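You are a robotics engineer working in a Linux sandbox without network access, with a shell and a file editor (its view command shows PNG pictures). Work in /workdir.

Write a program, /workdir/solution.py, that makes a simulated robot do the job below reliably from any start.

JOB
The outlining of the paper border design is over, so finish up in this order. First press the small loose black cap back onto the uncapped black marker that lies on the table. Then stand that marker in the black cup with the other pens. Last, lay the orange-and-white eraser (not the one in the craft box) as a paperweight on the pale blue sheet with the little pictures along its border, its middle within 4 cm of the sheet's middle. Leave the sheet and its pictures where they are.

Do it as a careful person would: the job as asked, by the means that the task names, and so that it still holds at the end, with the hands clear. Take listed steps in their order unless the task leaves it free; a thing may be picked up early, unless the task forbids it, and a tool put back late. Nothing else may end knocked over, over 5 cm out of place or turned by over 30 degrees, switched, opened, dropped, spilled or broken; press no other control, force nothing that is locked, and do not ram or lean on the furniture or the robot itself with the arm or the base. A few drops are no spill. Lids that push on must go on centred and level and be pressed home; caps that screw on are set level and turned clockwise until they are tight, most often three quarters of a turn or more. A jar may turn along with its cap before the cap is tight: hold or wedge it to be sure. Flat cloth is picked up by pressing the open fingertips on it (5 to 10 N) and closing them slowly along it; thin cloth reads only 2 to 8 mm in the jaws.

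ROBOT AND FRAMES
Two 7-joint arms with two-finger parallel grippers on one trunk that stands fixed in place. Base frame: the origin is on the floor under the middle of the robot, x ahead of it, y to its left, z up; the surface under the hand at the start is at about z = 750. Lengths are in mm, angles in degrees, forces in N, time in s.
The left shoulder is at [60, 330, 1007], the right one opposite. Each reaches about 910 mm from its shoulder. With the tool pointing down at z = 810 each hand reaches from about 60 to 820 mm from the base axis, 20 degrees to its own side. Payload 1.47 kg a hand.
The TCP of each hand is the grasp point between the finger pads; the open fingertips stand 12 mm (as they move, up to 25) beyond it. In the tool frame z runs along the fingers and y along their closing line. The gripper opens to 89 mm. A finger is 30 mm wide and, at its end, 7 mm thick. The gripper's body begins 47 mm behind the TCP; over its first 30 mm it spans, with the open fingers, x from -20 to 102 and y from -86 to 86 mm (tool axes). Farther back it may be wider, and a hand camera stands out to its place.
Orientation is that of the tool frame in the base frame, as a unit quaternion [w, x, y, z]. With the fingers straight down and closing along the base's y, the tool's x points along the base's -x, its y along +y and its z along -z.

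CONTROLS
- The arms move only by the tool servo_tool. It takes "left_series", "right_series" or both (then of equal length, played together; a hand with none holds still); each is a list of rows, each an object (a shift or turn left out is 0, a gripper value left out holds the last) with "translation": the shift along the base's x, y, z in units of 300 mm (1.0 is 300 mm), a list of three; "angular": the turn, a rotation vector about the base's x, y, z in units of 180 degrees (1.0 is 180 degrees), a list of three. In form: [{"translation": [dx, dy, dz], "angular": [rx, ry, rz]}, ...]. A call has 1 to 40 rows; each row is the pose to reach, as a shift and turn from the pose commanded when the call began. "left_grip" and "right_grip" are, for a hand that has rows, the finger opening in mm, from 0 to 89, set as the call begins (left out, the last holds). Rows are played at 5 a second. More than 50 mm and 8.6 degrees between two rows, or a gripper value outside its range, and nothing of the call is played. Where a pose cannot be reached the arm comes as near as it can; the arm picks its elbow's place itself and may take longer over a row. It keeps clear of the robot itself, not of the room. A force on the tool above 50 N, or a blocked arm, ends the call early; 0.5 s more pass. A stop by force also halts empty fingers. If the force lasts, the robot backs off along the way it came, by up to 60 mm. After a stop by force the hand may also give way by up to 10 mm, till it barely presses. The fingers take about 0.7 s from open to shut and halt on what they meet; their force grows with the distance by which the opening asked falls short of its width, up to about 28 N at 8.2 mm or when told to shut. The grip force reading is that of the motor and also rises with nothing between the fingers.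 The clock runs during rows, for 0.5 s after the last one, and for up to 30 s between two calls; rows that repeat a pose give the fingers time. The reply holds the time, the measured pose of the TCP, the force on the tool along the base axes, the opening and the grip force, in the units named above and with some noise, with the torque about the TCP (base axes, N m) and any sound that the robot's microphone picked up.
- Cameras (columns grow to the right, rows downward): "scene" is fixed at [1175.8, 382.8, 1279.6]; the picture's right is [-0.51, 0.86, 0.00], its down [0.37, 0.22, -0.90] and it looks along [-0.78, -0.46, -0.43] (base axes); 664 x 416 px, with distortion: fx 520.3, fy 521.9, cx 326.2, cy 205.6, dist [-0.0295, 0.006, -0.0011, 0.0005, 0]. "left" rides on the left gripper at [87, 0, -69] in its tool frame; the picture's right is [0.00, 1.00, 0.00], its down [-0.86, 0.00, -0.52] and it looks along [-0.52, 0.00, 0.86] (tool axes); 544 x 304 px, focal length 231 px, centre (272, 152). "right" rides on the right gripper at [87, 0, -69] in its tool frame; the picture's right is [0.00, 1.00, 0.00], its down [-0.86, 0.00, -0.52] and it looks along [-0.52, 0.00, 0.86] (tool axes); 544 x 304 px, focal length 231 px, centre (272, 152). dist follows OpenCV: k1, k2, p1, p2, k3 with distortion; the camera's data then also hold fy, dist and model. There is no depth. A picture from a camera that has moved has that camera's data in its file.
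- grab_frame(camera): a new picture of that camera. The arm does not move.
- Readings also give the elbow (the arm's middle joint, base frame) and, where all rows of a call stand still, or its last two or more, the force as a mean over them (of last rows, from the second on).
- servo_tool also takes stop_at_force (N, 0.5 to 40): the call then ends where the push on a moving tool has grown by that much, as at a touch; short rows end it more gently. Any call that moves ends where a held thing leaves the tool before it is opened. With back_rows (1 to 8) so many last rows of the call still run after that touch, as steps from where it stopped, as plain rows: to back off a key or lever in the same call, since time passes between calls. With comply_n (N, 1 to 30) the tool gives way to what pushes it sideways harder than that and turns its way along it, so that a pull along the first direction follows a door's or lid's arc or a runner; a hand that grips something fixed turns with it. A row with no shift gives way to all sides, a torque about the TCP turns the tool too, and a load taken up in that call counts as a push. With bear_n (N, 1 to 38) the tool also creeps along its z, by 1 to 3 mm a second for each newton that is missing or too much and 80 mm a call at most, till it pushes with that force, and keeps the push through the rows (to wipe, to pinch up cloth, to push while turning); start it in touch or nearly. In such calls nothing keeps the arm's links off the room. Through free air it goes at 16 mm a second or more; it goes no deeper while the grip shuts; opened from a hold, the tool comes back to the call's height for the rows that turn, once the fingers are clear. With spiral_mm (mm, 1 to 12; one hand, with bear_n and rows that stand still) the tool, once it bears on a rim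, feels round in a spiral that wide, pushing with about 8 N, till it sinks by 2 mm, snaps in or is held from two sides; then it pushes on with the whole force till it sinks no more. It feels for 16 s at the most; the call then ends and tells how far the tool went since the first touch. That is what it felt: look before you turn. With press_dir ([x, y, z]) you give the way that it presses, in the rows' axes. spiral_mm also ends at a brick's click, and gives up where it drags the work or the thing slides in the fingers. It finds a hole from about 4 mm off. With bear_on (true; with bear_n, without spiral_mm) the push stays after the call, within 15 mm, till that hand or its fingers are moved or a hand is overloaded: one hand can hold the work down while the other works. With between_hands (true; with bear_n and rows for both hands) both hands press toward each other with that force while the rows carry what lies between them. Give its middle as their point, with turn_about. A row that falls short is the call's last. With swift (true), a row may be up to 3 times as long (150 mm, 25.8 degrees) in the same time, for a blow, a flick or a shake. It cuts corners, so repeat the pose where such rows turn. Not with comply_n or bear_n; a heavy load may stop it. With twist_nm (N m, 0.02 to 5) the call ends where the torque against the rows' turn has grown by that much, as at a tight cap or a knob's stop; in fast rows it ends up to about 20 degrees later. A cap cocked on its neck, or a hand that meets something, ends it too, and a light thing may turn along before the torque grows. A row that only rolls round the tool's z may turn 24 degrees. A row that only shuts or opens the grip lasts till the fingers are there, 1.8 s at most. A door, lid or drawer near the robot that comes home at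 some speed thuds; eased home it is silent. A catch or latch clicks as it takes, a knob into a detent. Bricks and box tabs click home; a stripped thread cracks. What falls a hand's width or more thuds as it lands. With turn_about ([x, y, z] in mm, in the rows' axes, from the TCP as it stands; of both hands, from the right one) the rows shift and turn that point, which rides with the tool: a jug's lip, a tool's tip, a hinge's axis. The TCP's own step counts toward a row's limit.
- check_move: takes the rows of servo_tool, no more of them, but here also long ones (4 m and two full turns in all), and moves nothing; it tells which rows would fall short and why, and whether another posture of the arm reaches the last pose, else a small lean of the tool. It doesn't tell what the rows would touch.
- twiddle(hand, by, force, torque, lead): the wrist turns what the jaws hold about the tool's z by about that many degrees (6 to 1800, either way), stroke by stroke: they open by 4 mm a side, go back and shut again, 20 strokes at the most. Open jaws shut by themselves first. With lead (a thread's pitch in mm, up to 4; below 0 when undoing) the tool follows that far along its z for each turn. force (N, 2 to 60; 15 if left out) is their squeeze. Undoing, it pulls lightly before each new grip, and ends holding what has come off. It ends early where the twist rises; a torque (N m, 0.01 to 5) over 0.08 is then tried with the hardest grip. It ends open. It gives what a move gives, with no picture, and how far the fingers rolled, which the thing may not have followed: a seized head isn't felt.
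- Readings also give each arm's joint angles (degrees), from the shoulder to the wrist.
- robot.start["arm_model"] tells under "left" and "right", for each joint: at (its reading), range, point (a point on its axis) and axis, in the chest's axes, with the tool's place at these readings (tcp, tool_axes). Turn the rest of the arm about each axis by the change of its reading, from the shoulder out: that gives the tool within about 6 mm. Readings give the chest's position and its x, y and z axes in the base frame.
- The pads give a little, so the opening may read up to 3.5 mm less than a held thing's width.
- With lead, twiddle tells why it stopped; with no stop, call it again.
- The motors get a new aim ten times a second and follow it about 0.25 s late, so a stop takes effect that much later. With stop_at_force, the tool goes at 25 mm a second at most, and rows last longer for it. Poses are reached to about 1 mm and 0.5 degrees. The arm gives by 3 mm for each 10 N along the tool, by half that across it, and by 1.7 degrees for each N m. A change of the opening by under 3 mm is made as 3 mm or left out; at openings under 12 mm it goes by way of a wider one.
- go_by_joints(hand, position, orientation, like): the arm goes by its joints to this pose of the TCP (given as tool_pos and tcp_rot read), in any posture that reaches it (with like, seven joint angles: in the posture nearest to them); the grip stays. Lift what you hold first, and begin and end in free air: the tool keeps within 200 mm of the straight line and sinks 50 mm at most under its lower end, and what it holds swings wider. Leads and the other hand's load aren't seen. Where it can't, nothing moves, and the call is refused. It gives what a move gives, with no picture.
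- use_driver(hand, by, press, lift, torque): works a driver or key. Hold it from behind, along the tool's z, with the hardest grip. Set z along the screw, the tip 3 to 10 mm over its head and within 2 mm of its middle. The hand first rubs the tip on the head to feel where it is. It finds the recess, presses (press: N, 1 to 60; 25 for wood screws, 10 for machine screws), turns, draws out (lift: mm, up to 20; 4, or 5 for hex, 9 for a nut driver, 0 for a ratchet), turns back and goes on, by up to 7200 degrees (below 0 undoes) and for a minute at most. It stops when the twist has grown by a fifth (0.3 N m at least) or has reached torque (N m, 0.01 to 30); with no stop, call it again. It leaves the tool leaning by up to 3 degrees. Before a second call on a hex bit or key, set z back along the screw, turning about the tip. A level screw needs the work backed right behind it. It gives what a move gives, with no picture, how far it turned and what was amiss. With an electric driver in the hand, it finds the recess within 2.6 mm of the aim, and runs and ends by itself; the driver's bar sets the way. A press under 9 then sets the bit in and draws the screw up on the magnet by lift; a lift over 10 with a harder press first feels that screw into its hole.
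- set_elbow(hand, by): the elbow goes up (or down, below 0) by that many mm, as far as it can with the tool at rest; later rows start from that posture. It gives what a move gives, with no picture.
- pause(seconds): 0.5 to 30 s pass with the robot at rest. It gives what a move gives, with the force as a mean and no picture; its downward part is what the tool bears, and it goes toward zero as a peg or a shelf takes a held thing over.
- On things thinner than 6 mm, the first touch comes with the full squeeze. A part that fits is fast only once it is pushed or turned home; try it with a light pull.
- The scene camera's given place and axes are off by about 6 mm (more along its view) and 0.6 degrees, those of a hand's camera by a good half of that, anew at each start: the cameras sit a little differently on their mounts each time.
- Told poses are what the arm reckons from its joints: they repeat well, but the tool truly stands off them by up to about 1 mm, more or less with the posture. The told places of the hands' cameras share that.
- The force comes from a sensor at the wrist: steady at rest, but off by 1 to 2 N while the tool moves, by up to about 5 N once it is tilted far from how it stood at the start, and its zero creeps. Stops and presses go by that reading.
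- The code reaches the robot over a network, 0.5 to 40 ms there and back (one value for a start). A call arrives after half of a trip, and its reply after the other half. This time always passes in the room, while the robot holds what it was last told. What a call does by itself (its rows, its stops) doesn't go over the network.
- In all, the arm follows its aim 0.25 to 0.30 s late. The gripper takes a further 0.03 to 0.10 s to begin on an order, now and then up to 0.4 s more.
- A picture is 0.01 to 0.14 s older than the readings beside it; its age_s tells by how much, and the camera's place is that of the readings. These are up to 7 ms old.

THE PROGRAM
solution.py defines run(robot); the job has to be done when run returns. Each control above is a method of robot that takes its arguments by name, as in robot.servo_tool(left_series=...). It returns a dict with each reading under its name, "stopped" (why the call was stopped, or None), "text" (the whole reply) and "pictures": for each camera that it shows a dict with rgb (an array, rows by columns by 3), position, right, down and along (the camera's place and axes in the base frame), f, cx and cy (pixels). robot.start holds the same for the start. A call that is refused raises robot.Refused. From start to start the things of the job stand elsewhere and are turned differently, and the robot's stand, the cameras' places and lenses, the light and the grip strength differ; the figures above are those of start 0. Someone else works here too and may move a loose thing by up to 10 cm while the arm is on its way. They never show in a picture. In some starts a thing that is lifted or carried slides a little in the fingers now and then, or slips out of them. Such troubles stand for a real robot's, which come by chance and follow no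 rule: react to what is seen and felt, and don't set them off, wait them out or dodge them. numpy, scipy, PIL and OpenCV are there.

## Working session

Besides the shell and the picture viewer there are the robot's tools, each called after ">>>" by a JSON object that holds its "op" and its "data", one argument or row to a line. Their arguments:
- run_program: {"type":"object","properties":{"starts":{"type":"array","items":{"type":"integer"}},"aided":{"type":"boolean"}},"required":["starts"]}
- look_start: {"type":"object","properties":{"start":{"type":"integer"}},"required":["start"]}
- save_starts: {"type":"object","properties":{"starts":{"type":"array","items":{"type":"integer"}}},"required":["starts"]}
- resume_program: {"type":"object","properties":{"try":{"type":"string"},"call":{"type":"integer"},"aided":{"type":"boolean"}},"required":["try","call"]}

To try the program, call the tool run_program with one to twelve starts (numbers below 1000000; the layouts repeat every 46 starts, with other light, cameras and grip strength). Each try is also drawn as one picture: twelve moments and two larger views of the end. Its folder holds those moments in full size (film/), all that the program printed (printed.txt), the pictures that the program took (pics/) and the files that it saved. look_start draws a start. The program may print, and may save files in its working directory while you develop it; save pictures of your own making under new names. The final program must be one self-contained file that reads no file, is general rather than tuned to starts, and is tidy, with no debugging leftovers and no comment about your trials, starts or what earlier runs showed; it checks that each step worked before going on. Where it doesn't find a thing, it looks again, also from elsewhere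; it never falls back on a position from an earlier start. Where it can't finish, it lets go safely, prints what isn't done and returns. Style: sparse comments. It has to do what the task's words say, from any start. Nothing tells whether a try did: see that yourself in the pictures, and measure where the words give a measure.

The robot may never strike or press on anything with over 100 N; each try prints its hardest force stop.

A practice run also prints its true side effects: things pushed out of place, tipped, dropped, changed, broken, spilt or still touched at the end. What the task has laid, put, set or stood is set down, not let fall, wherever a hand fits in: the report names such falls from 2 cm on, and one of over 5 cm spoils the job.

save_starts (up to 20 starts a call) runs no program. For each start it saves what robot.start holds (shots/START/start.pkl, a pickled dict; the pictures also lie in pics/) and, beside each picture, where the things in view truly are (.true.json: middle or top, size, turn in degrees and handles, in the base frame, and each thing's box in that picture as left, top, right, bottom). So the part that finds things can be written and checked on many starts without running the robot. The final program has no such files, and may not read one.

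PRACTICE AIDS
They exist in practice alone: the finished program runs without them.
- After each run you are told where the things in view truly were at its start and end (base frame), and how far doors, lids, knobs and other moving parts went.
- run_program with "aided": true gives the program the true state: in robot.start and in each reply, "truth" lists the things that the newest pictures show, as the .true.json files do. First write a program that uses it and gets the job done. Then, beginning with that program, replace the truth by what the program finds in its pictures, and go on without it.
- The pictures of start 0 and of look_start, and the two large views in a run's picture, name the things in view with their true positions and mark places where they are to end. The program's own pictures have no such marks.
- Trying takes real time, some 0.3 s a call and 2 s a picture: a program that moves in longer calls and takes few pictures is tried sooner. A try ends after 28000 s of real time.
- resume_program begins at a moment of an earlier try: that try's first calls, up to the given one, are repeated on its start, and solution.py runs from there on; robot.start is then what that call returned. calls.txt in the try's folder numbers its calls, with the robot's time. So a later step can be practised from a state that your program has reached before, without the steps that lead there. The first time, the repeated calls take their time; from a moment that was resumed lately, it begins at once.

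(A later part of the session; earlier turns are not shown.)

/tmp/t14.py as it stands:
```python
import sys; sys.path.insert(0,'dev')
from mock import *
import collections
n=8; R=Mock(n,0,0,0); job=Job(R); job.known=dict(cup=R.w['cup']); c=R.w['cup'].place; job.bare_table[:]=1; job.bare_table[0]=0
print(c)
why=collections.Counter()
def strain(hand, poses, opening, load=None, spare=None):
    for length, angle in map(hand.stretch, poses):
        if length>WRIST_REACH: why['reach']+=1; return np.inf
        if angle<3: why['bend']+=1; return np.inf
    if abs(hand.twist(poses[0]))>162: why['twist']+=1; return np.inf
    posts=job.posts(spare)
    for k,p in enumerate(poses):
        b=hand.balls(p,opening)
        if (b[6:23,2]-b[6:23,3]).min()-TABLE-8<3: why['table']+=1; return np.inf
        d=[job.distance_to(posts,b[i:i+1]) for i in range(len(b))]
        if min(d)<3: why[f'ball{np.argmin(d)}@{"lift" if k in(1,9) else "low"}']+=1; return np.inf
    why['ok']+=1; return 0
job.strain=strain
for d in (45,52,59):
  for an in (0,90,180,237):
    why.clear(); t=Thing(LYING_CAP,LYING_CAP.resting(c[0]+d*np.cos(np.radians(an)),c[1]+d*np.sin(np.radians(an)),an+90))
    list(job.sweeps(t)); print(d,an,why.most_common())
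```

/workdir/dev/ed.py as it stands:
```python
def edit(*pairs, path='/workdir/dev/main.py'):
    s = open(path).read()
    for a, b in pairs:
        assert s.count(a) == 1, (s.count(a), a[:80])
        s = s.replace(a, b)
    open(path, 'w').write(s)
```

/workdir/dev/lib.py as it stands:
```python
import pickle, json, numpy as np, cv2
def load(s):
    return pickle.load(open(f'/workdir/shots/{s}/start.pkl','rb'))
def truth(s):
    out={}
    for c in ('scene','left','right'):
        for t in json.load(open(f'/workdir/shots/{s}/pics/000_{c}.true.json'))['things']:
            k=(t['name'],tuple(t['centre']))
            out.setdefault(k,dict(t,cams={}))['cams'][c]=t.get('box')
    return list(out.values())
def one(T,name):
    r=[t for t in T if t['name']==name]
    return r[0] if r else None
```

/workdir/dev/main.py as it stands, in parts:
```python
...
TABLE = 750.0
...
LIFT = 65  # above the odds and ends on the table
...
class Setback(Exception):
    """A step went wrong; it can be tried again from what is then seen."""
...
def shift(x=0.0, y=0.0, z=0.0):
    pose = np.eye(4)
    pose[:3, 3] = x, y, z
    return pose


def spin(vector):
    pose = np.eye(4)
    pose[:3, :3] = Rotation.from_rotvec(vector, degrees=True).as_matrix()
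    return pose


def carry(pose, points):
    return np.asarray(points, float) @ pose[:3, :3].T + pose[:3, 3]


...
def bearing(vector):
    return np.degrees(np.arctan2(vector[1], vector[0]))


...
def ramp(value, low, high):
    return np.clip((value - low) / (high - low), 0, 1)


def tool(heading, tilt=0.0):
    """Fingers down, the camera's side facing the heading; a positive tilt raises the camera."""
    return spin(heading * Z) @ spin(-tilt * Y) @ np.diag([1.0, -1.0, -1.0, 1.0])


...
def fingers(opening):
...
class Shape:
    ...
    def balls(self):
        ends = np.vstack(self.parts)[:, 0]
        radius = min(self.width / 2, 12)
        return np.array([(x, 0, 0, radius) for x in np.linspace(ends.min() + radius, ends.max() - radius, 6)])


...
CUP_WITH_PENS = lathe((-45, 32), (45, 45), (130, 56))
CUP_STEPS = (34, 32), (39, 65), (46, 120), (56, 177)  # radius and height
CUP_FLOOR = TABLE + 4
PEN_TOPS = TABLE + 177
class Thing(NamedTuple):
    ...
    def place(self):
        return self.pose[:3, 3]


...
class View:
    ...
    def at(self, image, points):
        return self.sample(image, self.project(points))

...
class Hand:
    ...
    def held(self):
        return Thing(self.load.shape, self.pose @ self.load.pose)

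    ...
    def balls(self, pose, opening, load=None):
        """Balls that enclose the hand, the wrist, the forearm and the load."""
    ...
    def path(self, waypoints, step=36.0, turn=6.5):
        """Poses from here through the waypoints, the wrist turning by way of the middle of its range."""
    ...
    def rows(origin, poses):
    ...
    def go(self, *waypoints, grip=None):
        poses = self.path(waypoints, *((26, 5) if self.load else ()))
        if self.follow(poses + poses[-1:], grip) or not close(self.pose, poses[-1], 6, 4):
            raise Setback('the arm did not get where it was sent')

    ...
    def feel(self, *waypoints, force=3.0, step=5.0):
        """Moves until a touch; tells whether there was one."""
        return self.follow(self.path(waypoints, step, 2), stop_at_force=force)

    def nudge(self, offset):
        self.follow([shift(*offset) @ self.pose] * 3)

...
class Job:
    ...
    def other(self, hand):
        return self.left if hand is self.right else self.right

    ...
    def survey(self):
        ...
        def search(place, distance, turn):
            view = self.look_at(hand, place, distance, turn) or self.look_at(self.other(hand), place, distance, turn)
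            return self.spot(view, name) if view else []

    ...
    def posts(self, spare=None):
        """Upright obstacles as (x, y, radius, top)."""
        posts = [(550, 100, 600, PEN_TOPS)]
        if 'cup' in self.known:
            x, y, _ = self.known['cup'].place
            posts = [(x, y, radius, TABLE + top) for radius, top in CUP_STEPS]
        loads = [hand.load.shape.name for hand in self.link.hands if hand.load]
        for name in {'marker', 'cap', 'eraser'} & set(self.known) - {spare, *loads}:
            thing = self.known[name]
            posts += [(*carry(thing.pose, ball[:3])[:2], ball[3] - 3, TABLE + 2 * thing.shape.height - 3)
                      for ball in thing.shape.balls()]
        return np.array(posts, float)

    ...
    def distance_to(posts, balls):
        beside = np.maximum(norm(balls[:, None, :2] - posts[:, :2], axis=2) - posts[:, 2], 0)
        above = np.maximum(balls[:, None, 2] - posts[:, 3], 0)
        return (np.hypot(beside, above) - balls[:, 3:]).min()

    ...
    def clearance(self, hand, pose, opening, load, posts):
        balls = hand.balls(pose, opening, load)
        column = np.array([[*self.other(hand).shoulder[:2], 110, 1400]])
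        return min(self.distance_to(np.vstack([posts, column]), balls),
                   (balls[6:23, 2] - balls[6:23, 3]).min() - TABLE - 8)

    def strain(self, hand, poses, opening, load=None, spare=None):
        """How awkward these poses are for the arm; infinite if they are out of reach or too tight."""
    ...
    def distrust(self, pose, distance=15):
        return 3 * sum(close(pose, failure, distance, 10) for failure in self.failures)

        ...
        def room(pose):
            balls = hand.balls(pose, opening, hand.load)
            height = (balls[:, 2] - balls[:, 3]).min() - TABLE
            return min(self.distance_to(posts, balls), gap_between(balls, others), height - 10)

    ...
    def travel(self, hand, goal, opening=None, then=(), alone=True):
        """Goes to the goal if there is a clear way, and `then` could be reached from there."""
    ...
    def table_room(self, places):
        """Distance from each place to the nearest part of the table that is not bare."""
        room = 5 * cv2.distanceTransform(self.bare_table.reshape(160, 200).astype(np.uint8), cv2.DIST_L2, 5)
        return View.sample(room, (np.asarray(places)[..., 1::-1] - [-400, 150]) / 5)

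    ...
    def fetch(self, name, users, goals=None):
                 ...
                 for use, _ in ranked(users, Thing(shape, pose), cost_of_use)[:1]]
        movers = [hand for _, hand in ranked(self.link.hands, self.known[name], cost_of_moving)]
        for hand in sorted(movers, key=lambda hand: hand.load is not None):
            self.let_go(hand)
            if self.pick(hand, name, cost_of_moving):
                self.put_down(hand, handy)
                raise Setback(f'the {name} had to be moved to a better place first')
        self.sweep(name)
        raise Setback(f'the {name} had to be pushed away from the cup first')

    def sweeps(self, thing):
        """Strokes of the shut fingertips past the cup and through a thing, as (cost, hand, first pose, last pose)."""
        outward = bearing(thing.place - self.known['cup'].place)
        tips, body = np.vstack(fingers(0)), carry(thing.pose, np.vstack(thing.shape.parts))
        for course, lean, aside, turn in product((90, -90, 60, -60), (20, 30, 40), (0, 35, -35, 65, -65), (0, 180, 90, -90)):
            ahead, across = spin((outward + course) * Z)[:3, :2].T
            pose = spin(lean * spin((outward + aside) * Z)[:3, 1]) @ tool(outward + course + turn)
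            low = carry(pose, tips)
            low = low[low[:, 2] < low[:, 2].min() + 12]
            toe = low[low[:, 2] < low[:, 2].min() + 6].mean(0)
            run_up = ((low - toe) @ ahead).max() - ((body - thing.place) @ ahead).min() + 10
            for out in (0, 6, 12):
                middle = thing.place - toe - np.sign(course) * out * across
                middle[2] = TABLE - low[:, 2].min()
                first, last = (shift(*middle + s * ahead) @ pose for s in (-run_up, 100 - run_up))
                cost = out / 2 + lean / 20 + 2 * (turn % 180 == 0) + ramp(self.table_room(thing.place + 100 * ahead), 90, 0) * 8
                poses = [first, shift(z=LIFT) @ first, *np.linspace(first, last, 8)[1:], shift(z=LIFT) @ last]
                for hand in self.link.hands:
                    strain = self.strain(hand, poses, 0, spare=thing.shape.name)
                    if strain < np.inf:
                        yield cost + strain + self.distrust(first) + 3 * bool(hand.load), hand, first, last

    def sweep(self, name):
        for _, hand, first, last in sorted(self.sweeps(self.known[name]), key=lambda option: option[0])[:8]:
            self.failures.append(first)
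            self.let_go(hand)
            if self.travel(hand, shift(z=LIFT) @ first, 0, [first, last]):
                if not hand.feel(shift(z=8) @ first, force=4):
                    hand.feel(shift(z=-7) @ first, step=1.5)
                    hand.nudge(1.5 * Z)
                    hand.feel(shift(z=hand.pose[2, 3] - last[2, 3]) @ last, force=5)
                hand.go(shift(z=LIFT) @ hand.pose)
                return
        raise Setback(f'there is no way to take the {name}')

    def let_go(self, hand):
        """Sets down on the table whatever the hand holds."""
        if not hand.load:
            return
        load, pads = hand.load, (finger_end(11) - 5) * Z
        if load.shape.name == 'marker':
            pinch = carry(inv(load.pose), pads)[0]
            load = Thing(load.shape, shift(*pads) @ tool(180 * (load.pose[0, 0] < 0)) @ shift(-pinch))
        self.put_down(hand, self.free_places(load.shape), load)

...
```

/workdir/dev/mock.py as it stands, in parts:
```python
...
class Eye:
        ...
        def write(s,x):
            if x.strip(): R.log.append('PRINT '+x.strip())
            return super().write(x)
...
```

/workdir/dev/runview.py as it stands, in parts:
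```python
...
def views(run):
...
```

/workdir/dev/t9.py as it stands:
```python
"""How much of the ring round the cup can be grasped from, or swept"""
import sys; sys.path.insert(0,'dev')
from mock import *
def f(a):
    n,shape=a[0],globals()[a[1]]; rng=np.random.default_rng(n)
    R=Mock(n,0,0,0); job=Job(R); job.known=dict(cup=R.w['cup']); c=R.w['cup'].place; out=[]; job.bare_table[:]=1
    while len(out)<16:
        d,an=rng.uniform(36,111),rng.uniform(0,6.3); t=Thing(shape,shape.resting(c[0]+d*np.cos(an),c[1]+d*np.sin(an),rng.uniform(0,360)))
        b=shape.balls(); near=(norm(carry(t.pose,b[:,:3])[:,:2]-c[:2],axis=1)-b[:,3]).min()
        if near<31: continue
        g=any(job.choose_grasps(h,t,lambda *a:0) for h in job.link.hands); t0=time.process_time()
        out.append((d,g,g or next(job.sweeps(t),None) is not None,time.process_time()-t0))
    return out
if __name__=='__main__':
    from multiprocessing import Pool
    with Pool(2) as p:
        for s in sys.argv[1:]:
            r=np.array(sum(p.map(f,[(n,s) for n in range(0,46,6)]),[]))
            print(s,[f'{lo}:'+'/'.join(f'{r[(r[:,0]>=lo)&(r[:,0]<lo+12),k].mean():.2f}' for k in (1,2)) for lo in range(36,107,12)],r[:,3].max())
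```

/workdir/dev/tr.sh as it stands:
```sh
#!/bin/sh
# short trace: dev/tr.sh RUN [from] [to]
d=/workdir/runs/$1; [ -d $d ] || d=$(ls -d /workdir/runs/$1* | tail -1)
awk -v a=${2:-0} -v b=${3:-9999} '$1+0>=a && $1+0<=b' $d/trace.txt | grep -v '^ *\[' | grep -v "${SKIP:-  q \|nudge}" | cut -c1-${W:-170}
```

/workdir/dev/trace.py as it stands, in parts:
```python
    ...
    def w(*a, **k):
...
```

```bash
cd /workdir && cp dev/main.py dev/main_before_posts.py && cat > /tmp/e.py <<'E'
import sys; sys.path.insert(0,'dev')
from ed import edit
edit(("CUP_STEPS = (34, 32), (39, 65), (46, 120), (56, 177)  # radius and height",
      "CUP_STEPS = (35, 0, 32), (40, 32, 65), (46, 65, 110), (56, 110, 177)  # radius, from and to what height"),
('''        """Upright obstacles as (x, y, radius, top)."""
        posts = [(550, 100, 600, PEN_TOPS)]''','''        """Upright cylinders to keep clear of, as (x, y, radius, bottom, top) over the table."""
        posts = [(550, 100, 600, 0, PEN_TOPS - TABLE)]'''),
("posts = [(x, y, radius, TABLE + top) for radius, top in CUP_STEPS]","posts = [(x, y, *step) for step in CUP_STEPS]"),
("ball[3] - 3, TABLE + 2 * thing.shape.height - 3)","ball[3] - 3, 0, 2 * thing.shape.height - 3)"),
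('''        above = np.maximum(balls[:, None, 2] - posts[:, 3], 0)
        return (np.hypot(beside, above) - balls[:, 3:]).min()''','''        heights = balls[:, 2:3] - TABLE
        return (np.hypot(beside, heights - np.clip(heights, posts[:, 3], posts[:, 4])) - balls[:, 3:]).min()'''),
("column = np.array([[*self.other(hand).shoulder[:2], 110, 1400]])","column = np.array([[*self.other(hand).shoulder[:2], 110, 0, 650]])"))
E
python3 /tmp/e.py; python3 /tmp/t14.py | cut -c1-250; grep -n "posts\|CUP_STEPS" dev/mock.py; time python3 dev/t9.py LYING_CAP ERASER CAPPED 2>&1 | grep -v -i "warn\|room ="
```

```text
[567.   9. 795.]
45 0 [('reach', 1106), ('ball16@low', 41), ('ball11@low', 36), ('ball10@low', 35), ('ball12@low', 35), ('ball8@low', 34), ('ball9@low', 34), ('ball15@low', 31), ('twist', 24), ('ball7@low', 12), ('ball6@low', 12), ('ball6@lift', 8), ('ball7@lift', 8)
45 90 [('reach', 528), ('bend', 192), ('ball16@low', 122), ('ball15@low', 98), ('ball8@low', 97), ('ball9@low', 76), ('ball12@low', 68), ('ball10@low', 53), ('ball11@low', 50), ('twist', 39), ('ball6@low', 28), ('ball7@low', 18), ('ball6@lift', 17), 
45 180 [('bend', 504), ('ball16@low', 152), ('ball9@low', 133), ('ball8@low', 133), ('ball15@low', 98), ('ball12@low', 82), ('ball10@low', 70), ('ball11@low', 68), ('twist', 60), ('ball7@low', 31), ('ball6@low', 31), ('ball7@lift', 18), ('ball6@lift'
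45 237 [('bend', 314), ('reach', 266), ('ball16@low', 147), ('ball9@low', 115), ('ball15@low', 103), ('ball8@low', 95), ('twist', 77), ('ball11@low', 69), ('ball12@low', 63), ('ball10@low', 57), ('ball7@low', 35), ('ball6@low', 31), ('ball7@lift', 18
52 0 [('reach', 1122), ('ball16@low', 45), ('ball15@low', 35), ('ball8@low', 34), ('ball9@low', 34), ('ball12@low', 28), ('ball10@low', 27), ('ball11@low', 26), ('twist', 23), ('ball7@lift', 17), ('ball6@lift', 17), ('ball7@low', 6), ('ball6@low', 6)
52 90 [('reach', 536), ('bend', 192), ('ball16@low', 132), ('ball15@low', 107), ('ball8@low', 97), ('ball9@low', 74), ('ball12@low', 48), ('ball10@low', 44), ('ball11@low', 43), ('twist', 37), ('ball6@lift', 25), ('ball6@low', 23), ('ball7@lift', 22)
52 180 [('bend', 530), ('ball16@low', 169), ('ball8@low', 135), ('ball9@low', 133), ('ball15@low', 108), ('ball12@low', 62), ('twist', 60), ('ball11@low', 47), ('ball10@low', 46), ('ball7@lift', 34), ('ball6@lift', 34), ('ball7@low', 21), ('ball6@low
52 237 [('bend', 304), ('reach', 268), ('ball16@low', 164), ('ball9@low', 122), ('ball15@low', 117), ('ball8@low', 99), ('twist', 77), ('ball11@low', 53), ('ball12@low', 48), ('ball10@low', 42), ('ball7@lift', 28), ('ball7@low', 28), ('ball6@low', 24
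59 0 [('reach', 1150), ('ball16@low', 51), ('ball15@low', 41), ('ball9@low', 35), ('ball8@low', 35), ('ball11@low', 23), ('ball10@low', 23), ('twist', 21), ('ball12@low', 12), ('ball7@lift', 12), ('ball6@lift', 12), ('table', 6), ('ball7@low', 5), ('
59 90 [('reach', 546), ('bend', 198), ('ball16@low', 145), ('ball15@low', 118), ('ball8@low', 92), ('ball9@low', 70), ('ball10@low', 43), ('ball11@low', 38), ('twist', 37), ('ok', 33), ('ball6@lift', 22), ('ball7@lift', 20), ('ball12@low', 18), ('bal
59 180 [('bend', 558), ('ball16@low', 186), ('ball9@low', 128), ('ball8@low', 127), ('ball15@low', 116), ('twist', 60), ('ball11@low', 43), ('ball10@low', 43), ('ball7@lift', 30), ('ball6@lift', 29), ('ok', 29), ('ball12@low', 26), ('ball7@low', 15),
59 237 [('bend', 300), ('reach', 270), ('ball16@low', 180), ('ball15@low', 128), ('ball9@low', 122), ('ball8@low', 100), ('twist', 77), ('ball11@low', 49), ('ball10@low', 41), ('ok', 31), ('ball7@lift', 28), ('ball6@lift', 21), ('ball12@low', 20), ('
79:    def near(s,posts,B,h):
80:        d=Job.distance_to(posts,B)
82:            i=np.argmin([Job.distance_to(posts,b[None]) for b in B]); s.log.append(f'NEAR {h} {d:.0f} ball{i} {B[i]} {s.q[h]}')
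130:        if isinstance(view,Eye) and (not view.sees(t.place) or name!='sheet' and self.hidden(view.T[:3,3],t.place) and self.distance_to(self.posts()[:4],np.linspace([*view.T[:3,3],0],[*t.place,0],20))<1): return []
LYING_CAP ['36:0.00/0.71', '48:0.00/0.91', '60:0.20/0.90', '72:0.62/0.92', '84:0.65/1.00', '96:0.73/1.00'] 3.3074685849999996
ERASER ['36:0.00/0.67', '48:0.07/0.93', '60:0.38/0.90', '72:0.81/0.92', '84:0.97/1.00', '96:0.87/1.00'] 2.193691353999995
CAPPED ['36:0.50/0.50', '48:0.76/0.94', '60:0.77/0.92', '72:1.00/1.00', '84:0.94/1.00', '96:0.94/1.00'] 2.135577000000005
real	0m50.446s
user	1m35.526s
sys	0m0.117s
```

```bash
cd /workdir && cat dev/mock.py; cat dev/runview.py | head -60; ls
```

```text
"""Kinematic stand-in for the robot, to test the planning offline."""
import sys, time, io, contextlib, collections; sys.path.insert(0,'/workdir/dev')
import main as M
from main import *
from kin import Arm
from lib import load, truth, one
np.set_printoptions(suppress=True, precision=0, linewidth=200)
class Refused(Exception): pass
def Tof(p,R): T=np.eye(4); T[:3,:3]=R; T[:3,3]=p; return T
class Mock:
    Refused=Refused
    def __init__(s,n,seed,slip,move):
        s.start=load(n); s.rng=np.random.default_rng(seed); s.slip=slip; s.move=move; s.log=[]; s.calls=0
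        s.arm={h:Arm(s.start['arm_model'][h],np.array([0,0,1007.])) for h in ('left','right')}
        s.q={h:np.array(s.start[h+'_joint angles']) for h in s.arm}; s.open={h:89. for h in s.arm}; s.held={h:None for h in s.arm}
        T=truth(n); s.w={}
        def c(name):
            if one(T,name): return one(T,name)['centre']
            return np.add(c('permanent marker'),{'permanent marker cap':[13,-180,0],'border sheet':[400,-336,0]}[name])
        s.w['marker']=Thing(BARE,BARE.resting(*c('permanent marker')[:2],0))
        s.w['cap']=Thing(STANDING_CAP,STANDING_CAP.resting(*c('permanent marker cap')[:2],0))
        s.w['cup']=Thing(CUP,CUP.resting(*c('pen cup')[:2],0))
        e=one(T,'eraser'); s.w['eraser']=Thing(ERASER,ERASER.resting(*e['centre'][:2],[v for k,v in e.items() if 'turn' in k or 'yaw' in k][0]))
        s.w['sheet']=Thing(SHEET,SHEET.resting(*c('border sheet')[:2],4))
        sh=s.w['sheet'].place; s.edge=(sh[0]-590,sh[1]-160); s.incup=False; s.stats=collections.defaultdict(float); s.stats['cup']=999; s.stats['hands']=999; s.anchor=None; s.carried=0
    def T(s,h): p,R,_,_=s.arm[h].fk(s.q[h]); return Tof(p,R)
    def reply(s,stopped=None):
        r=dict(stopped=stopped,text='',clock=0)
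        for h in s.arm:
            T=s.T(h); x,y,z,w=Rotation.from_matrix(T[:3,:3]).as_quat()
            r.update({h+'_tool_pos':list(T[:3,3]),h+'_tcp_rot':[w,x,y,z],h+'_gripper_width':s.open[h],h+'_joint angles':list(s.q[h]),h+'_wrist_force':[0,0,0]})
        if s.anchor is not None: r['right_wrist_force']=list(-1.1*(s.T('right')[:3,3]-s.anchor))
        return r
    def poses(s,h,rows):
        T=s.T(h); out=[]
        for r in rows:
            P=spin(np.array(r['angular'])*180)@T; P[:3,3]=T[:3,3]+300*np.array(r['translation']); out.append(P)
        return out
    def check_move(s,**k):
        (key,rows),=k.items(); h=key[:-7]; q=s.q[h]; s.calls+=1
        assert len(rows)<=40
        for P in s.poses(h,rows):
            q,e=s.arm[h].ik(P[:3,3],P[:3,:3],q,0,30)
            if e>3: s.stats['short']+=1; s.log.append(f'short {h} {q.round()}'); return dict(text='short')
        return dict(text='every row is in reach')
    def land(s,name,shape,p,spread):
        for _ in range(200):
            a=s.rng.uniform(0,6.3); d=s.rng.uniform(0.2,1)*spread; x,y=p[0]+d*np.cos(a),p[1]+d*np.sin(a); sh=s.w['sheet'].place
            t=Thing(shape,shape.resting(x,y,s.rng.uniform(0,360))); pts=carry(t.pose,shape.balls()[:,:3])
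            ok=x>s.edge[0]+20 and y>s.edge[1]+20 and x<sh[0]+100 and not(x>sh[0]-130 and y>sh[1]+110)
            for k,o in s.w.items():
                if k not in(name,'sheet'):
                    op=carry(o.pose,o.shape.balls()[:,:3]); ok&=norm(pts[:,None,:2]-op[:,:2],axis=2).min()>(45 if k=='cup' else 25)+(35 if name=='cup' else 0)
            if ok: break
        s.w[name]=t; s.log.append(f'LAND {name} {t.place} {bearing(t.pose[:3,0]):.0f}')
    def grip(s,h,g):
        T=s.T(h); o='left' if h=='right' else 'right'
        if g>0:
            if s.held[h]:
                t=Thing(s.held[h].shape,T@s.held[h].pose); s.held[h]=None; s.anchor=None; name=t.shape.name
                if s.held[o] and s.held[o].shape.name=='marker' and norm(s.T(o)[:3,3]-T[:3,3])<130:
                    if name=='cap': s.held[o]=Thing(CAPPED,s.held[o].pose)
                elif name=='marker' and norm((t.place-s.w['cup'].place)[:2])<25: s.incup=True
                else:
                    assert t.place[2]<775,('dropped',name,t.place)
                    s.w[name]=Thing(t.shape,t.shape.resting(*t.place[:2],bearing(t.pose[:3,0])))
            s.open[h]=g; return
        if s.held[h]: return
        s.open[h]=0; pad=carry(T,15*Z)
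        cands=dict(s.w)
        if s.held[o]: cands['other']=Thing(s.held[o].shape,s.T(o)@s.held[o].pose)
        for k,t in cands.items():
            if k in('cup','sheet'): continue
            if norm(carry(t.pose,t.shape.balls()[:,:3])-pad,axis=1).min()<20:
                s.held[h]=Thing(t.shape,inv(T)@t.pose); s.open[h]=61 if t.shape is ERASER and abs(s.held[h].pose[1,0])>.7 else t.shape.width
                if k=='other': s.anchor=T[:3,3]
                else: del s.w[k]
                return
    def near(s,posts,B,h):
        d=Job.distance_to(posts,B)
        if d<6:
            i=np.argmin([Job.distance_to(posts,b[None]) for b in B]); s.log.append(f'NEAR {h} {d:.0f} ball{i} {B[i]} {s.q[h]}')
        return d
    def audit(s,h):
        q=s.q[h]; st=s.stats; st['q3']=max(st['q3'],abs(q[2])); st['q5']=max(st['q5'],abs(q[4])); st['q7']=max(st['q7'],abs(q[6]))
        T=s.T(h); b=gripper_balls(s.open[h]); _,_,P,A=s.arm[h].fk(q)
        B=np.vstack([np.column_stack([carry(T,b[:,:3]),b[:,3]]),[(*(P[4]-a*A[4]*np.sign(A[4]@(P[4]-P[3]))+c*A[5]*(1 if h=='left' else -1)),r) for a,c,r in ARM_BALLS]])
        x,y,_=s.w['cup'].place
        st["cup"]=min(st["cup"],s.near(np.array([(x,y,38,795),(x,y,46,870),(x,y,56,900)]),B,h)) if not(s.held[h] and s.held[h].shape is CAPPED or s.incup and norm((T[:3,3]-s.w['cup'].place)[:2])<25) else st['cup']
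        s.__dict__[h+'B']=B
        if hasattr(s,'leftB') and hasattr(s,'rightB'): st['hands']=min(st['hands'],gap_between(s.leftB,s.rightB))
    def servo_tool(s,stop_at_force=None,**k):
        s.calls+=1; h='left' if 'left_series' in k else 'right'; rows=k[h+'_series']; assert len(rows)<=40
        if h+'_grip' in k: s.grip(h,k[h+'_grip'])
        last=s.T(h)
        for P in s.poses(h,rows):
            d,a=apart(P,last); last=P
            if d>50 or a>8.6: raise Refused(f'row too long {d} {a}')
            s.q[h],e=s.arm[h].ik(P[:3,3],P[:3,:3],s.q[h],0,30); s.audit(h); T=s.T(h)
            if s.held[h] and s.anchor is None:
                s.carried+=d
                if not stop_at_force and s.rng.random()<s.slip*d:
                    t=s.held[h]; s.held[h]=None; s.open[h]=0
                    s.land(t.shape.name,LYING_CAP if t.shape.name=='cap' else t.shape,(T@t.pose)[:3,3],110); return s.reply('left the tool')
            if stop_at_force:
                low=carry(T,np.vstack(fingers(s.open[h])))[:,2].min()
                if s.held[h]: low=min(low,carry(T@s.held[h].pose,np.vstack(s.held[h].shape.parts))[:,2].min()-(12 if s.held[h].shape is ERASER else 0.5))
                if low<750.3: return s.reply('touch')
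        if not any(s.held.values()) and len(rows)>6 and not stop_at_force and s.rng.random()<s.move:
            name=s.rng.choice([k for k in s.w if k not in('sheet','cup')] or ['none'])
            if name in s.w and norm((s.w[name].place-s.w['sheet'].place)[:2])>50: s.land(name,s.w[name].shape,s.w[name].place,100)
        return s.reply()
    def go_by_joints(s,hand,position,orientation,like):
        s.calls+=1; T=s.T(hand); q,e=s.arm[hand].ik(T[:3,3],T[:3,:3],like,0,100)
        if e>1: s.stats['refused']+=1; raise Refused('no')
        q0=s.q[hand]; dev=0
        for t in np.linspace(0,1,7): s.q[hand]=q0+t*(q-q0); s.audit(hand); dev=max(dev,apart(s.T(hand),T)[0])
        s.stats['dev']=max(s.stats['dev'],dev); s.stats['resets']+=1; s.log.append(f'reset {hand} {q0.round()} {q.round()} dev {dev:.0f}')
        return s.reply()
class Eye:
    def __init__(s,hand): s.T=hand.pose@hand.mount; s.open=1
    def without(s,*a): return 1
    def sees(s,p):
        l=carry(inv(s.T),p); return l[2]>20 and abs(l[0]/l[2])<1.1 and abs(l[1]/l[2])<.62 and l[2]<700
def patch(R):
    def look(self,hand): R.calls+=1; return Eye(hand)
    def spot(self,view,name):
        t=R.w.get(name)
        if t is None: return []
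        if isinstance(view,Eye) and (not view.sees(t.place) or name!='sheet' and self.hidden(view.T[:3,3],t.place) and self.distance_to(self.posts()[:4],np.linspace([*view.T[:3,3],0],[*t.place,0],20))<1): return []
        return [t]
    Job.look=look; Job.spot=spot
    M.fit_resting=lambda view,thing: Fit(R.w[thing.shape.name].pose if thing.shape.name in R.w else thing.pose,1,1,1)
    M.fit_held=lambda views,thing,pivot,least=0: thing.pose
    M.fit=lambda views,parts,start,*a,**k: Fit(start,1,0 if len(parts)>4 else 1,1)
    M.free_spot=lambda view,cup: cup.place
    def push(self,direction,limit,stroke):
        self.right.go(shift(*direction*(stroke-8))@self.right.pose); self.snapped=True
    Job.push=push
    def travel(self,hand,goal,*a,**k):
        r=_travel(self,hand,goal,*a,**k); l,h=lean_and_heading(goal); R.log.append(f'travel {hand.side} {goal[:3,3]} h{h:.0f} l{norm(l):.0f} {r} {R.q[hand.side].round()}'); R.stats['noroute']+=not r; return r
    Job.travel=travel
_travel=Job.travel
def trial(n,seed=0,slip=0,move=0,show=False):
    R=Mock(n,seed,slip,move); patch(R); out=io.StringIO(); t=time.process_time()
    class Tee(io.StringIO):
        def write(s,x):
            if x.strip(): R.log.append('PRINT '+x.strip())
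            return super().write(x)
    out=Tee()
    with contextlib.redirect_stdout(out):
        try: M.run(R)
        except Exception as e:
            import traceback; print('CRASH',traceback.format_exc()[-400:])
    off=norm((R.w['eraser'].place-R.w['sheet'].place)[:2]) if 'eraser' in R.w else -1
    ok=R.incup and 0<=off<40 and not any(R.held.values())
    msgs=collections.Counter(l.replace('Trying again: ','').replace('the ','') for l in out.getvalue().splitlines() if l!='Done.')
    if show: print('\n'.join(R.log))
    return ok,f"{n}/{seed} {'ok' if ok else 'FAIL'} off{off:.0f} calls{R.calls} cpu{time.process_time()-t:.0f} carry{R.carried:.0f} "+' '.join(f'{k}{v:.0f}' for k,v in R.stats.items() if v)+' '+'; '.join(f'{v}x {k}' for k,v in msgs.items()),dict(R.stats),msgs
def _t(a): return trial(*a)
if __name__=='__main__':
    a=sys.argv[1:]
    if a[0]=='one': print(trial(int(a[1]),int(a[2]),float(a[3]),float(a[4]),True)[1])
    else:
        from multiprocessing import Pool
        jobs=[(n,seed*100+n,float(a[2]),float(a[3])) for seed in eval(a[1]) for n in eval(a[0])]
        with Pool(2) as p: res=p.map(_t,jobs,1)
        open('/workdir/dev/mock.out','w').write('\n'.join(r[1] for r in res))
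        for ok,text,st,_ in res:
            if not ok or st['cup']<3 or st['hands']<0 or st['q5']>110 or st['q3']>80: print(text[:420])
        print(sum(r[0] for r in res),'of',len(res),{k:round(max(r[2].get(k,0) for r in res)) for k in ('q3','q5','q7','dev','short','noroute')},sum((r[3] for r in res),collections.Counter()).most_common(12))
"""Rebuilds the views of a run: views(run) -> {call: (View, info)}"""
import sys, glob; sys.path.insert(0,'/workdir/dev')
from main import *
import main as M
from vis import *
np.set_printoptions(suppress=True, precision=1, linewidth=200)
def views(run):
    d=(glob.glob(f'/workdir/runs/{run}') or sorted(glob.glob(f'/workdir/runs/{run}*')))[-1]; V=pickle.load(open(d+'/views.pkl','rb'))
    files=[f for f in sorted(glob.glob(d+'/pics/*.png')) if '/000_' not in f]
    out={}
    for (n,info),f in zip(sorted(V.items()),files):
        assert f.endswith(info['side']+'.png'),(n,f)
        v=View(pic(f),info['camera']); T=info['hands'][info['side']][0]
        for pose,o,_ in info['hands'].values():
            if apart(pose,T)[0]<200: v.open=v.without(fingers(o)+linkage(o),pose)
        out[n]=(v,info)
    return out
dev
pics
runs
shots
solution.py
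start0
```

```bash
cd /workdir && cat dev/build.sh dev/trace.py; cat /tmp/probe.py; ls runs | tail -8; sed -n 108,140p runs/024_start8/calls.txt | cut -c1-160
```

```text
#!/bin/sh
cd /workdir
if [ "$1" = clean ]; then cp dev/main.py solution.py; else cat dev/main.py dev/trace.py > solution.py; fi
python -c "import solution" && echo built


# ---- development trace
import functools as _ft, time as _time, traceback as _tb
np.set_printoptions(suppress=True, precision=1, linewidth=200)
_J = {}
def _fmt(a):
    if isinstance(a, Hand): return a.side
    if isinstance(a, Thing): return f'<{[k for k,v in globals().items() if v is a.shape][0]} {a.place} y{bearing(a.pose[:3,0]):.0f}>'
    if isinstance(a, Grasp): return f'<G c{a.cost:.1f} {_fmt(a.pose)} w{a.width}>'
    if isinstance(a, np.ndarray) and a.shape == (4, 4):
        l, h = lean_and_heading(a); return f'[{a[:3,3]} h{h:.0f} l{norm(l):.0f}]'
    if isinstance(a, np.ndarray) and a.size > 6: return f'array{a.shape}'
    if isinstance(a, Fit): return f'Fit({a.pose[:3,3]} {a.seen:.2f} {a.match:.2f} {a.weakest:.2f})'
    if isinstance(a, (list, tuple)): return '(' + ' '.join(_fmt(x) for x in a[:2]) + (f' +{len(a)-2})' if len(a) > 2 else ')')
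    if isinstance(a, View): return f'view{getattr(a,"n","")}'
    if callable(a): return 'fn'
    return f'{a:.1f}' if isinstance(a, float) else str(a)
def _log(*a):
    with open('trace.txt', 'a') as f: print(f'{_J.get("n",0):3d}', *a, file=f)
def _wrap(owner, name, before=False):
    fn = getattr(owner, name) if owner else globals()[name]
    @_ft.wraps(fn)
    def w(*a, **k):
        args = ' '.join(_fmt(x) for x in (a[1:] if owner is Job else a))
        if before: _log('>', name, args)
        try: r = fn(*a, **k)
        except (Setback, Stuck) as e:
            if not getattr(e, 'told', 0): _log('!!', name, e); e.told = 1
            raise
        if not before: _log(' ', name, args, '=', _fmt(r))
        return r
    setattr(owner, name, w) if owner else globals().__setitem__(name, w)
for _n in 'locate take put_down meet line_up put_cap_on press_home hand_over stand_in_cup marker_in_cup park measure_marker'.split(): _wrap(Job, _n, True)
for _n in 'spot travel'.split(): _wrap(Job, _n)
_wrap(Hand, 'feel'); _wrap(None, 'free_spot')
_fh = fit_held
def fit_held(views, thing, pivot, least=0.6):
    p = _fh(views, thing, pivot, least)
    r = fit(views, thing.shape.parts, thing.pose if p is None else p, np.array([5, .6, 3, 0, 5, .7]), pivot=pivot)
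    d = inv(thing.pose) @ r.pose
    _log('  fit_held', _fmt(views), _fmt(thing), 'ok' if p is not None else 'NONE', 'd', carry(d, pivot * X) - pivot * X, turn_of(d), f'{r.seen:.2f} {r.match:.2f}')
    return p
_nudge = Hand.nudge
def _n2(self, offset):
    _nudge(self, offset); R = self.pose[:3, :3]
    _log('  nudge', self.side, R.T @ offset, 'F', R.T @ self.force, self.link.readings.get('heard', ''))
Hand.nudge = _n2
class _Robot:
    def __init__(s, r): s.r, s.start, s.Refused, s.log = r, r.start, r.Refused, []
    def __getattr__(s, name):
        def call(**k):
            _J['n'] = _J.get('n', 0) + 1
            try: r = getattr(s.r, name)(**k)
            except s.r.Refused as e: _log('  REFUSED', name, e); raise
            if name == 'check_move' and 'every row' not in r['text']: _log('  check:', r['text'][:260].replace('\n', ' '))
            if name == 'servo_tool' and (r['stopped'] or r.get('heard')) and 'stop_at_force' not in k: _log('  stopped:', r['stopped'], r.get('heard'))
            if name in ('servo_tool', 'set_elbow', 'go_by_joints'):
                for h in ('left', 'right'):
                    q = np.array(r[h + '_joint angles'])
                    if np.abs(q - _J.get(h, 0)).max() > 8: _J[h] = q; _log('      q', h, np.round(q).astype(int), name if name != 'servo_tool' else '')
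            return r
        return call
_look = Job.look
def _look2(self, hand):
    v = _look(self, hand); v.n = _J['n']
    _J.setdefault('views', {})[v.n] = dict(side=hand.side, camera=hand.pose @ hand.mount, known={k: (t.shape.name, t.pose) for k, t in self.known.items()},
        hands={h.side: (h.pose, h.opening, h.load and ([k for k, x in globals().items() if x is h.load.shape][0], h.load.pose)) for h in self.link.hands})
    return v
Job.look = _look2
_run = run
def run(robot):
    import pickle
    t = _time.process_time()
    try: _run(_Robot(robot))
    except Exception: _log(_tb.format_exc()); raise
    finally:
        pickle.dump(_J.get('views'), open('views.pkl', 'wb')); print('cpu', round(_time.process_time() - t), 'calls', _J.get('n'))

def run(robot):
    job=Job.__new__(Job)
    robot.start['pictures']={s:robot.grab_frame(camera=s)['pictures'][s] for s in ('left','right')}
    job.__init__(robot)
    L,R=job.left,job.right
    goal=shift(403.2,156.1,874)@tool(-95,72)
    def chk(name,way,step=2):
        poses=L.path(way)[::-step][::-1]
        print(name,len(poses),L.rows(L.pose,poses)[-1],robot.check_move(left_series=L.rows(L.pose,poses))['text'][:400])
    chk('direct',[goal])
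    p=L.pose[:3,3]
    print(L.follow(L.path([shift(*p)@tool(125)],36,7)), L.joints)
    poses=L.path([shift(420,330,880)@tool(-100,10)],36,7.2); print(len(poses),L.rows(L.pose,poses)[-1])
    chk('turn',[poses[-1]])
    print(L.follow(poses), L.joints, apart(L.pose,poses[-1]))
023_start34
023_start7
024_start11
024_start18
024_start27
024_start33
024_start6
024_start8
108 184.6 s servo_tool
109 184.6 s grab_frame
110 186.4 s servo_tool
111 187.7 s servo_tool
112 189.0 s go_by_joints
113 189.0 s check_move
114 193.2 s servo_tool
115 193.2 s grab_frame
116 201.3 s check_move
117 204.3 s servo_tool
118 204.3 s grab_frame
119 204.7 s check_move
120 209.6 s servo_tool
121 209.7 s grab_frame
122 218.2 s check_move
123 223.2 s servo_tool
124 223.2 s grab_frame
125 223.6 s check_move
126 228.5 s servo_tool
127 228.5 s grab_frame
128 235.0 s check_move
129 235.9 s servo_tool
130 239.0 s servo_tool
131 241.4 s servo_tool
132 242.9 s servo_tool
133 244.1 s servo_tool
134 244.2 s check_move
135 246.9 s servo_tool
136 247.0 s check_move
137 252.8 s servo_tool
138 252.9 s check_move
139 255.7 s servo_tool
140 255.7 s grab_frame
```

```bash
cd /workdir && cat > /tmp/t15.py <<'E'
import sys; sys.path.insert(0,'dev')
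from runview import *
from lib import load
import re
ims=[]
for run in ['024_start8','024_start11','024_start18','024_start27','024_start33','024_start6']:
    n=int(run.split('start')[1]); 
    class R: start=load(n)
    job=Job(R); job.survey()
    tr=open(f'runs/{run}/trace.txt').read(); m=int(re.search(r'(\d+) > meet',tr).group(1))
    for k,(v,info) in views(run).items():
        if k<=m: job.bare_table|=v.at(v.wood*v.open,job.CELLS)>0.9
    t=[l for l in tr.splitlines() if 'travel' in l and int(l.split()[0])>m][:2]; print(run,job.known['cup'].place,*t,sep='\n  ')
    im=cv2.cvtColor(job.bare_table.reshape(160,200).astype(np.uint8)*200,cv2.COLOR_GRAY2RGB)
    for x in (330,400,460):
        for y in range(0,241,60): cv2.circle(im,((y+400)//5,(x-150)//5),1,(255,0,0),-1)
    ims.append(cv2.resize(im[::-1,::-1],None,fx=2,fy=2,interpolation=0))
cv2.imwrite('pics/g.png',np.vstack([np.hstack(ims[:3]),np.hstack(ims[3:])])[...,::-1])
E
python3 /tmp/t15.py
```

```text
024_start8
  [572.2   7.5 795. ]
   31 !! travel the cap slipped out of the fingers
   33   travel right [[409.1  67.5 909.5] h49 l10] 89 = True
024_start11
  [615.4 -79.7 795. ]
   42   travel left [[430. 340. 870.] h2 l0] = True
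   44 !! travel the cap slipped out of the fingers
024_start18
  [612.6 -75.6 795. ]
   32   travel right [[ 397.1   86.4 1023.9] h-5 l18] None = True
   34   travel left [[403.2 156.4 874.3] h-95 l72] = True
024_start27
  [ 638.7 -108.1  795. ]
   31   travel right [[ 397.1   86.4 1023.9] h-5 l18] None = True
   33   travel left [[403.1 155.8 874.6] h-95 l72] = True
024_start33
  [485.9   7.8 795. ]
   40   travel left [[350. 340. 870.] h2 l0] = True
   43   travel right [[ 397.1  146.4 1023.9] h-5 l18] None = True
024_start6
  [593.9  14.5 795. ]
   30   travel left [[430. 400. 870.] h11 l0] = True
   32   travel right [[ 397.1  206.4 1023.9] h-5 l18] None = True
```

View /workdir/pics/g.png

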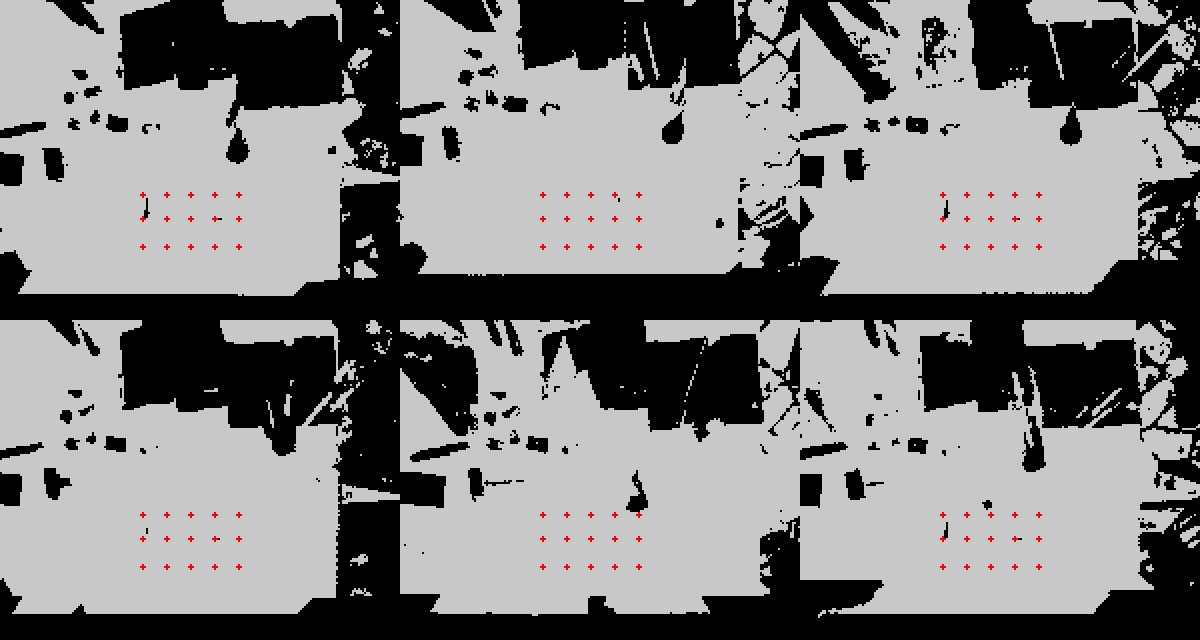

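```bash
cd /workdir && cat > /tmp/e.py <<'E'
import sys; sys.path.insert(0,'dev')
from ed import edit
s=open('dev/main.py').read()
a=s.index("    def sweeps(self, thing):"); b=s.index("    def let_go(self, hand):")
s=s[:a]+'''    def sweeps(self, thing):
        """Strokes of the shut fingertips past the cup and through a thing, as (cost, hand, first pose, last pose)."""
        outward = bearing(thing.place - self.known['cup'].place)
        body = carry(thing.pose, np.vstack(thing.shape.parts)) - thing.place
        for course in (90, -90, 60, -60):
            ahead, across = spin((outward + course) * Z)[:3, :2].T
            crowding = 8 * ramp(self.table_room(thing.place + 100 * ahead), 90, 0)
            for lean, aside, turn in product((20, 30, 40), (0, 35, -35, 65, -65), (0, 180, 90, -90)):
                pose = spin(lean * spin((outward + aside) * Z)[:3, 1]) @ tool(outward + course + turn)
                tips = carry(pose, np.vstack(fingers(0)))
                heights = tips[:, 2] - tips[:, 2].min()
                toe = np.append(tips[heights < 6, :2].mean(0), tips[:, 2].min())
                run_up = ((tips[heights < 12] - toe) @ ahead).max() - (body @ ahead).min() + 10
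                for hand, out in product(self.link.hands, (0, 6, 12)):
                    middle = [*thing.place[:2], TABLE] - toe - np.sign(course) * out * across
                    first, last = (shift(*middle + s * ahead) @ pose for s in (-run_up, 100 - run_up))
                    poses = [*np.linspace(first, last, 8), shift(z=LIFT) @ first, shift(z=LIFT) @ last]
                    cost = self.strain(hand, poses, 0, spare=thing.shape.name) + self.distrust(first) + crowding
                    if cost < np.inf:
                        yield cost + out / 2 + lean / 20 + 2 * (turn % 180 == 0) + 3 * bool(hand.load), hand, first, last

    def sweep(self, name):
        """Pushes a thing out from where no grasp has room."""
        for _, hand, first, last in sorted(self.sweeps(self.known[name]), key=lambda option: option[0])[:8]:
            self.failures.append(first)
            self.let_go(hand)
            if self.travel(hand, shift(z=LIFT) @ first, 0, [first, last]):
                if not hand.feel(shift(z=8) @ first, force=4):
                    hand.feel(shift(z=-7) @ first, step=1.5)
                    hand.nudge(1.5 * Z)
                    hand.feel(shift(z=hand.pose[2, 3] - last[2, 3]) @ last, force=5)
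                hand.go(shift(z=LIFT) @ hand.pose)
                return
        raise Setback(f'there is no way to take the {name}')

'''+s[b:]
s=s.replace("had to be pushed away from the cup first","had to be pushed into the open first")
open('dev/main.py','w').write(s)
m=open('dev/mock.py').read()
m=m.replace("np.array([(x,y,38,795),(x,y,46,870),(x,y,56,900)])","np.array([(x,y,34,0,30),(x,y,38,30,60),(x,y,44,60,110),(x,y,54,110,160)])")
m=m.replace("""            if stop_at_force:
                low=""","""            if s.open[h]==0 and not s.held[h] and stop_at_force==5:
                tips=carry(T,np.vstack(fingers(0))); tips=tips[tips[:,2]<762]; step=np.array(rows[-1]['translation'])*[1,1,0]; step/=norm(step)
                for name,t in list(s.w.items()):
                    if name in('cup','sheet'): continue
                    for _ in range(8):
                        t=s.w[name]
                        if norm(carry(t.pose,t.shape.balls()[:,:3])[:,None,:2]-tips[:,:2],axis=2).min()<t.shape.balls()[0,3]+1: s.w[name]=Thing(t.shape,shift(*step*1.5)@t.pose)
            elif stop_at_force:
                low=""")
open('dev/mock.py','w').write(m)
E
python3 /tmp/e.py
cat > dev/probe.py <<'E'

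_run2 = run
def run(robot):
    robot.start['pictures'] = {s: robot.grab_frame(camera=s)['pictures'][s] for s in ('left', 'right')}
    _run2(robot)
E
cat dev/main.py dev/trace.py dev/probe.py > solution.py; python3 -c "import solution"; sh dev/tr.sh 024_start8 100 140 | cut -c1-170 | head -40
```

```text
100   travel left [[373.  117.6 894.8] h-35 l10] 89 = True
101   spot view101 marker = (<BARE [358.1 117.2 755.5] y-30> <BARE [358.1 117.2 755.5] y-30> +16)
103   travel left [[368.5 111.3 840.7] h-30 l0] 33 ([[368.5 111.3 775.7] h-30 l0]) = True
104   spot view104 marker = (<BARE [358.4 116.9 755.5] y-30> <BARE [358.4 117.  755.5] y-30> +16)
104 > take left <BARE [358.4 116.9 755.5] y-30> <G c0.0 [[368.8 111.  775.7] h-30 l0] w11>
106   feel left [[368.8 111.  783.7] h-30 l0] = False
107   feel left [[368.8 111.  768.3] h-30 l0] = True
111 > locate right cap
114   travel right [[503.8 -93.6 892.4] h66 l34] 89 = True
115   spot view115 cap = (<LYING_CAP [534.6 -40.7 756.2] y14> <LYING_CAP [534.6 -40.7 756.2] y15> +3)
115 > locate right cap
117   travel right [[529.5 -43.8 958. ] h31 l22] 89 = True
118   spot view118 cap = ()
120   travel right [[ 548.8 -111.4  880.1] h101 l46] 89 = True
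121   spot view121 cap = (<LYING_CAP [535.2 -40.8 756.2] y15> <LYING_CAP [535.2 -40.9 756.2] y15> +4)
121 > locate right cap
123   travel right [[530.1 -43.9 958. ] h31 l22] 89 = True
124   spot view124 cap = ()
126   travel right [[ 549.4 -111.5  880.1] h101 l46] 89 = True
127   spot view127 cap = (<LYING_CAP [535.4 -40.7 756.2] y15> <LYING_CAP [535.5 -40.6 756.2] y15> +4)
127 > put_down left ((0.5 [[360.  120.  755.5] h0 l0]) (0.5 [[360.  120.  755.5] h30 l0]) +58) <BARE [-12.1   0.   19.9] y0>
129   travel left [[370.1 113.4 840.9] h-30 l0] = True
130   feel left [[370.1 113.4 785.9] h-30 l0] = False
131   feel left [[370.4 114.  767.4] h-30 l0] = True
133 > park left
135   travel left [[ 350.  400. 1030.] h14 l0] = True
135 > park right
137   travel right [[ 430. -400. 1030.] h-11 l0] = True
137 > locate left marker
139   travel left [[373.  117.6 894.8] h-35 l10] 89 = True
140   spot view140 marker = (<BARE [359.2 118.6 755.5] y-30> <BARE [359.2 118.6 755.5] y-30> +16)
```

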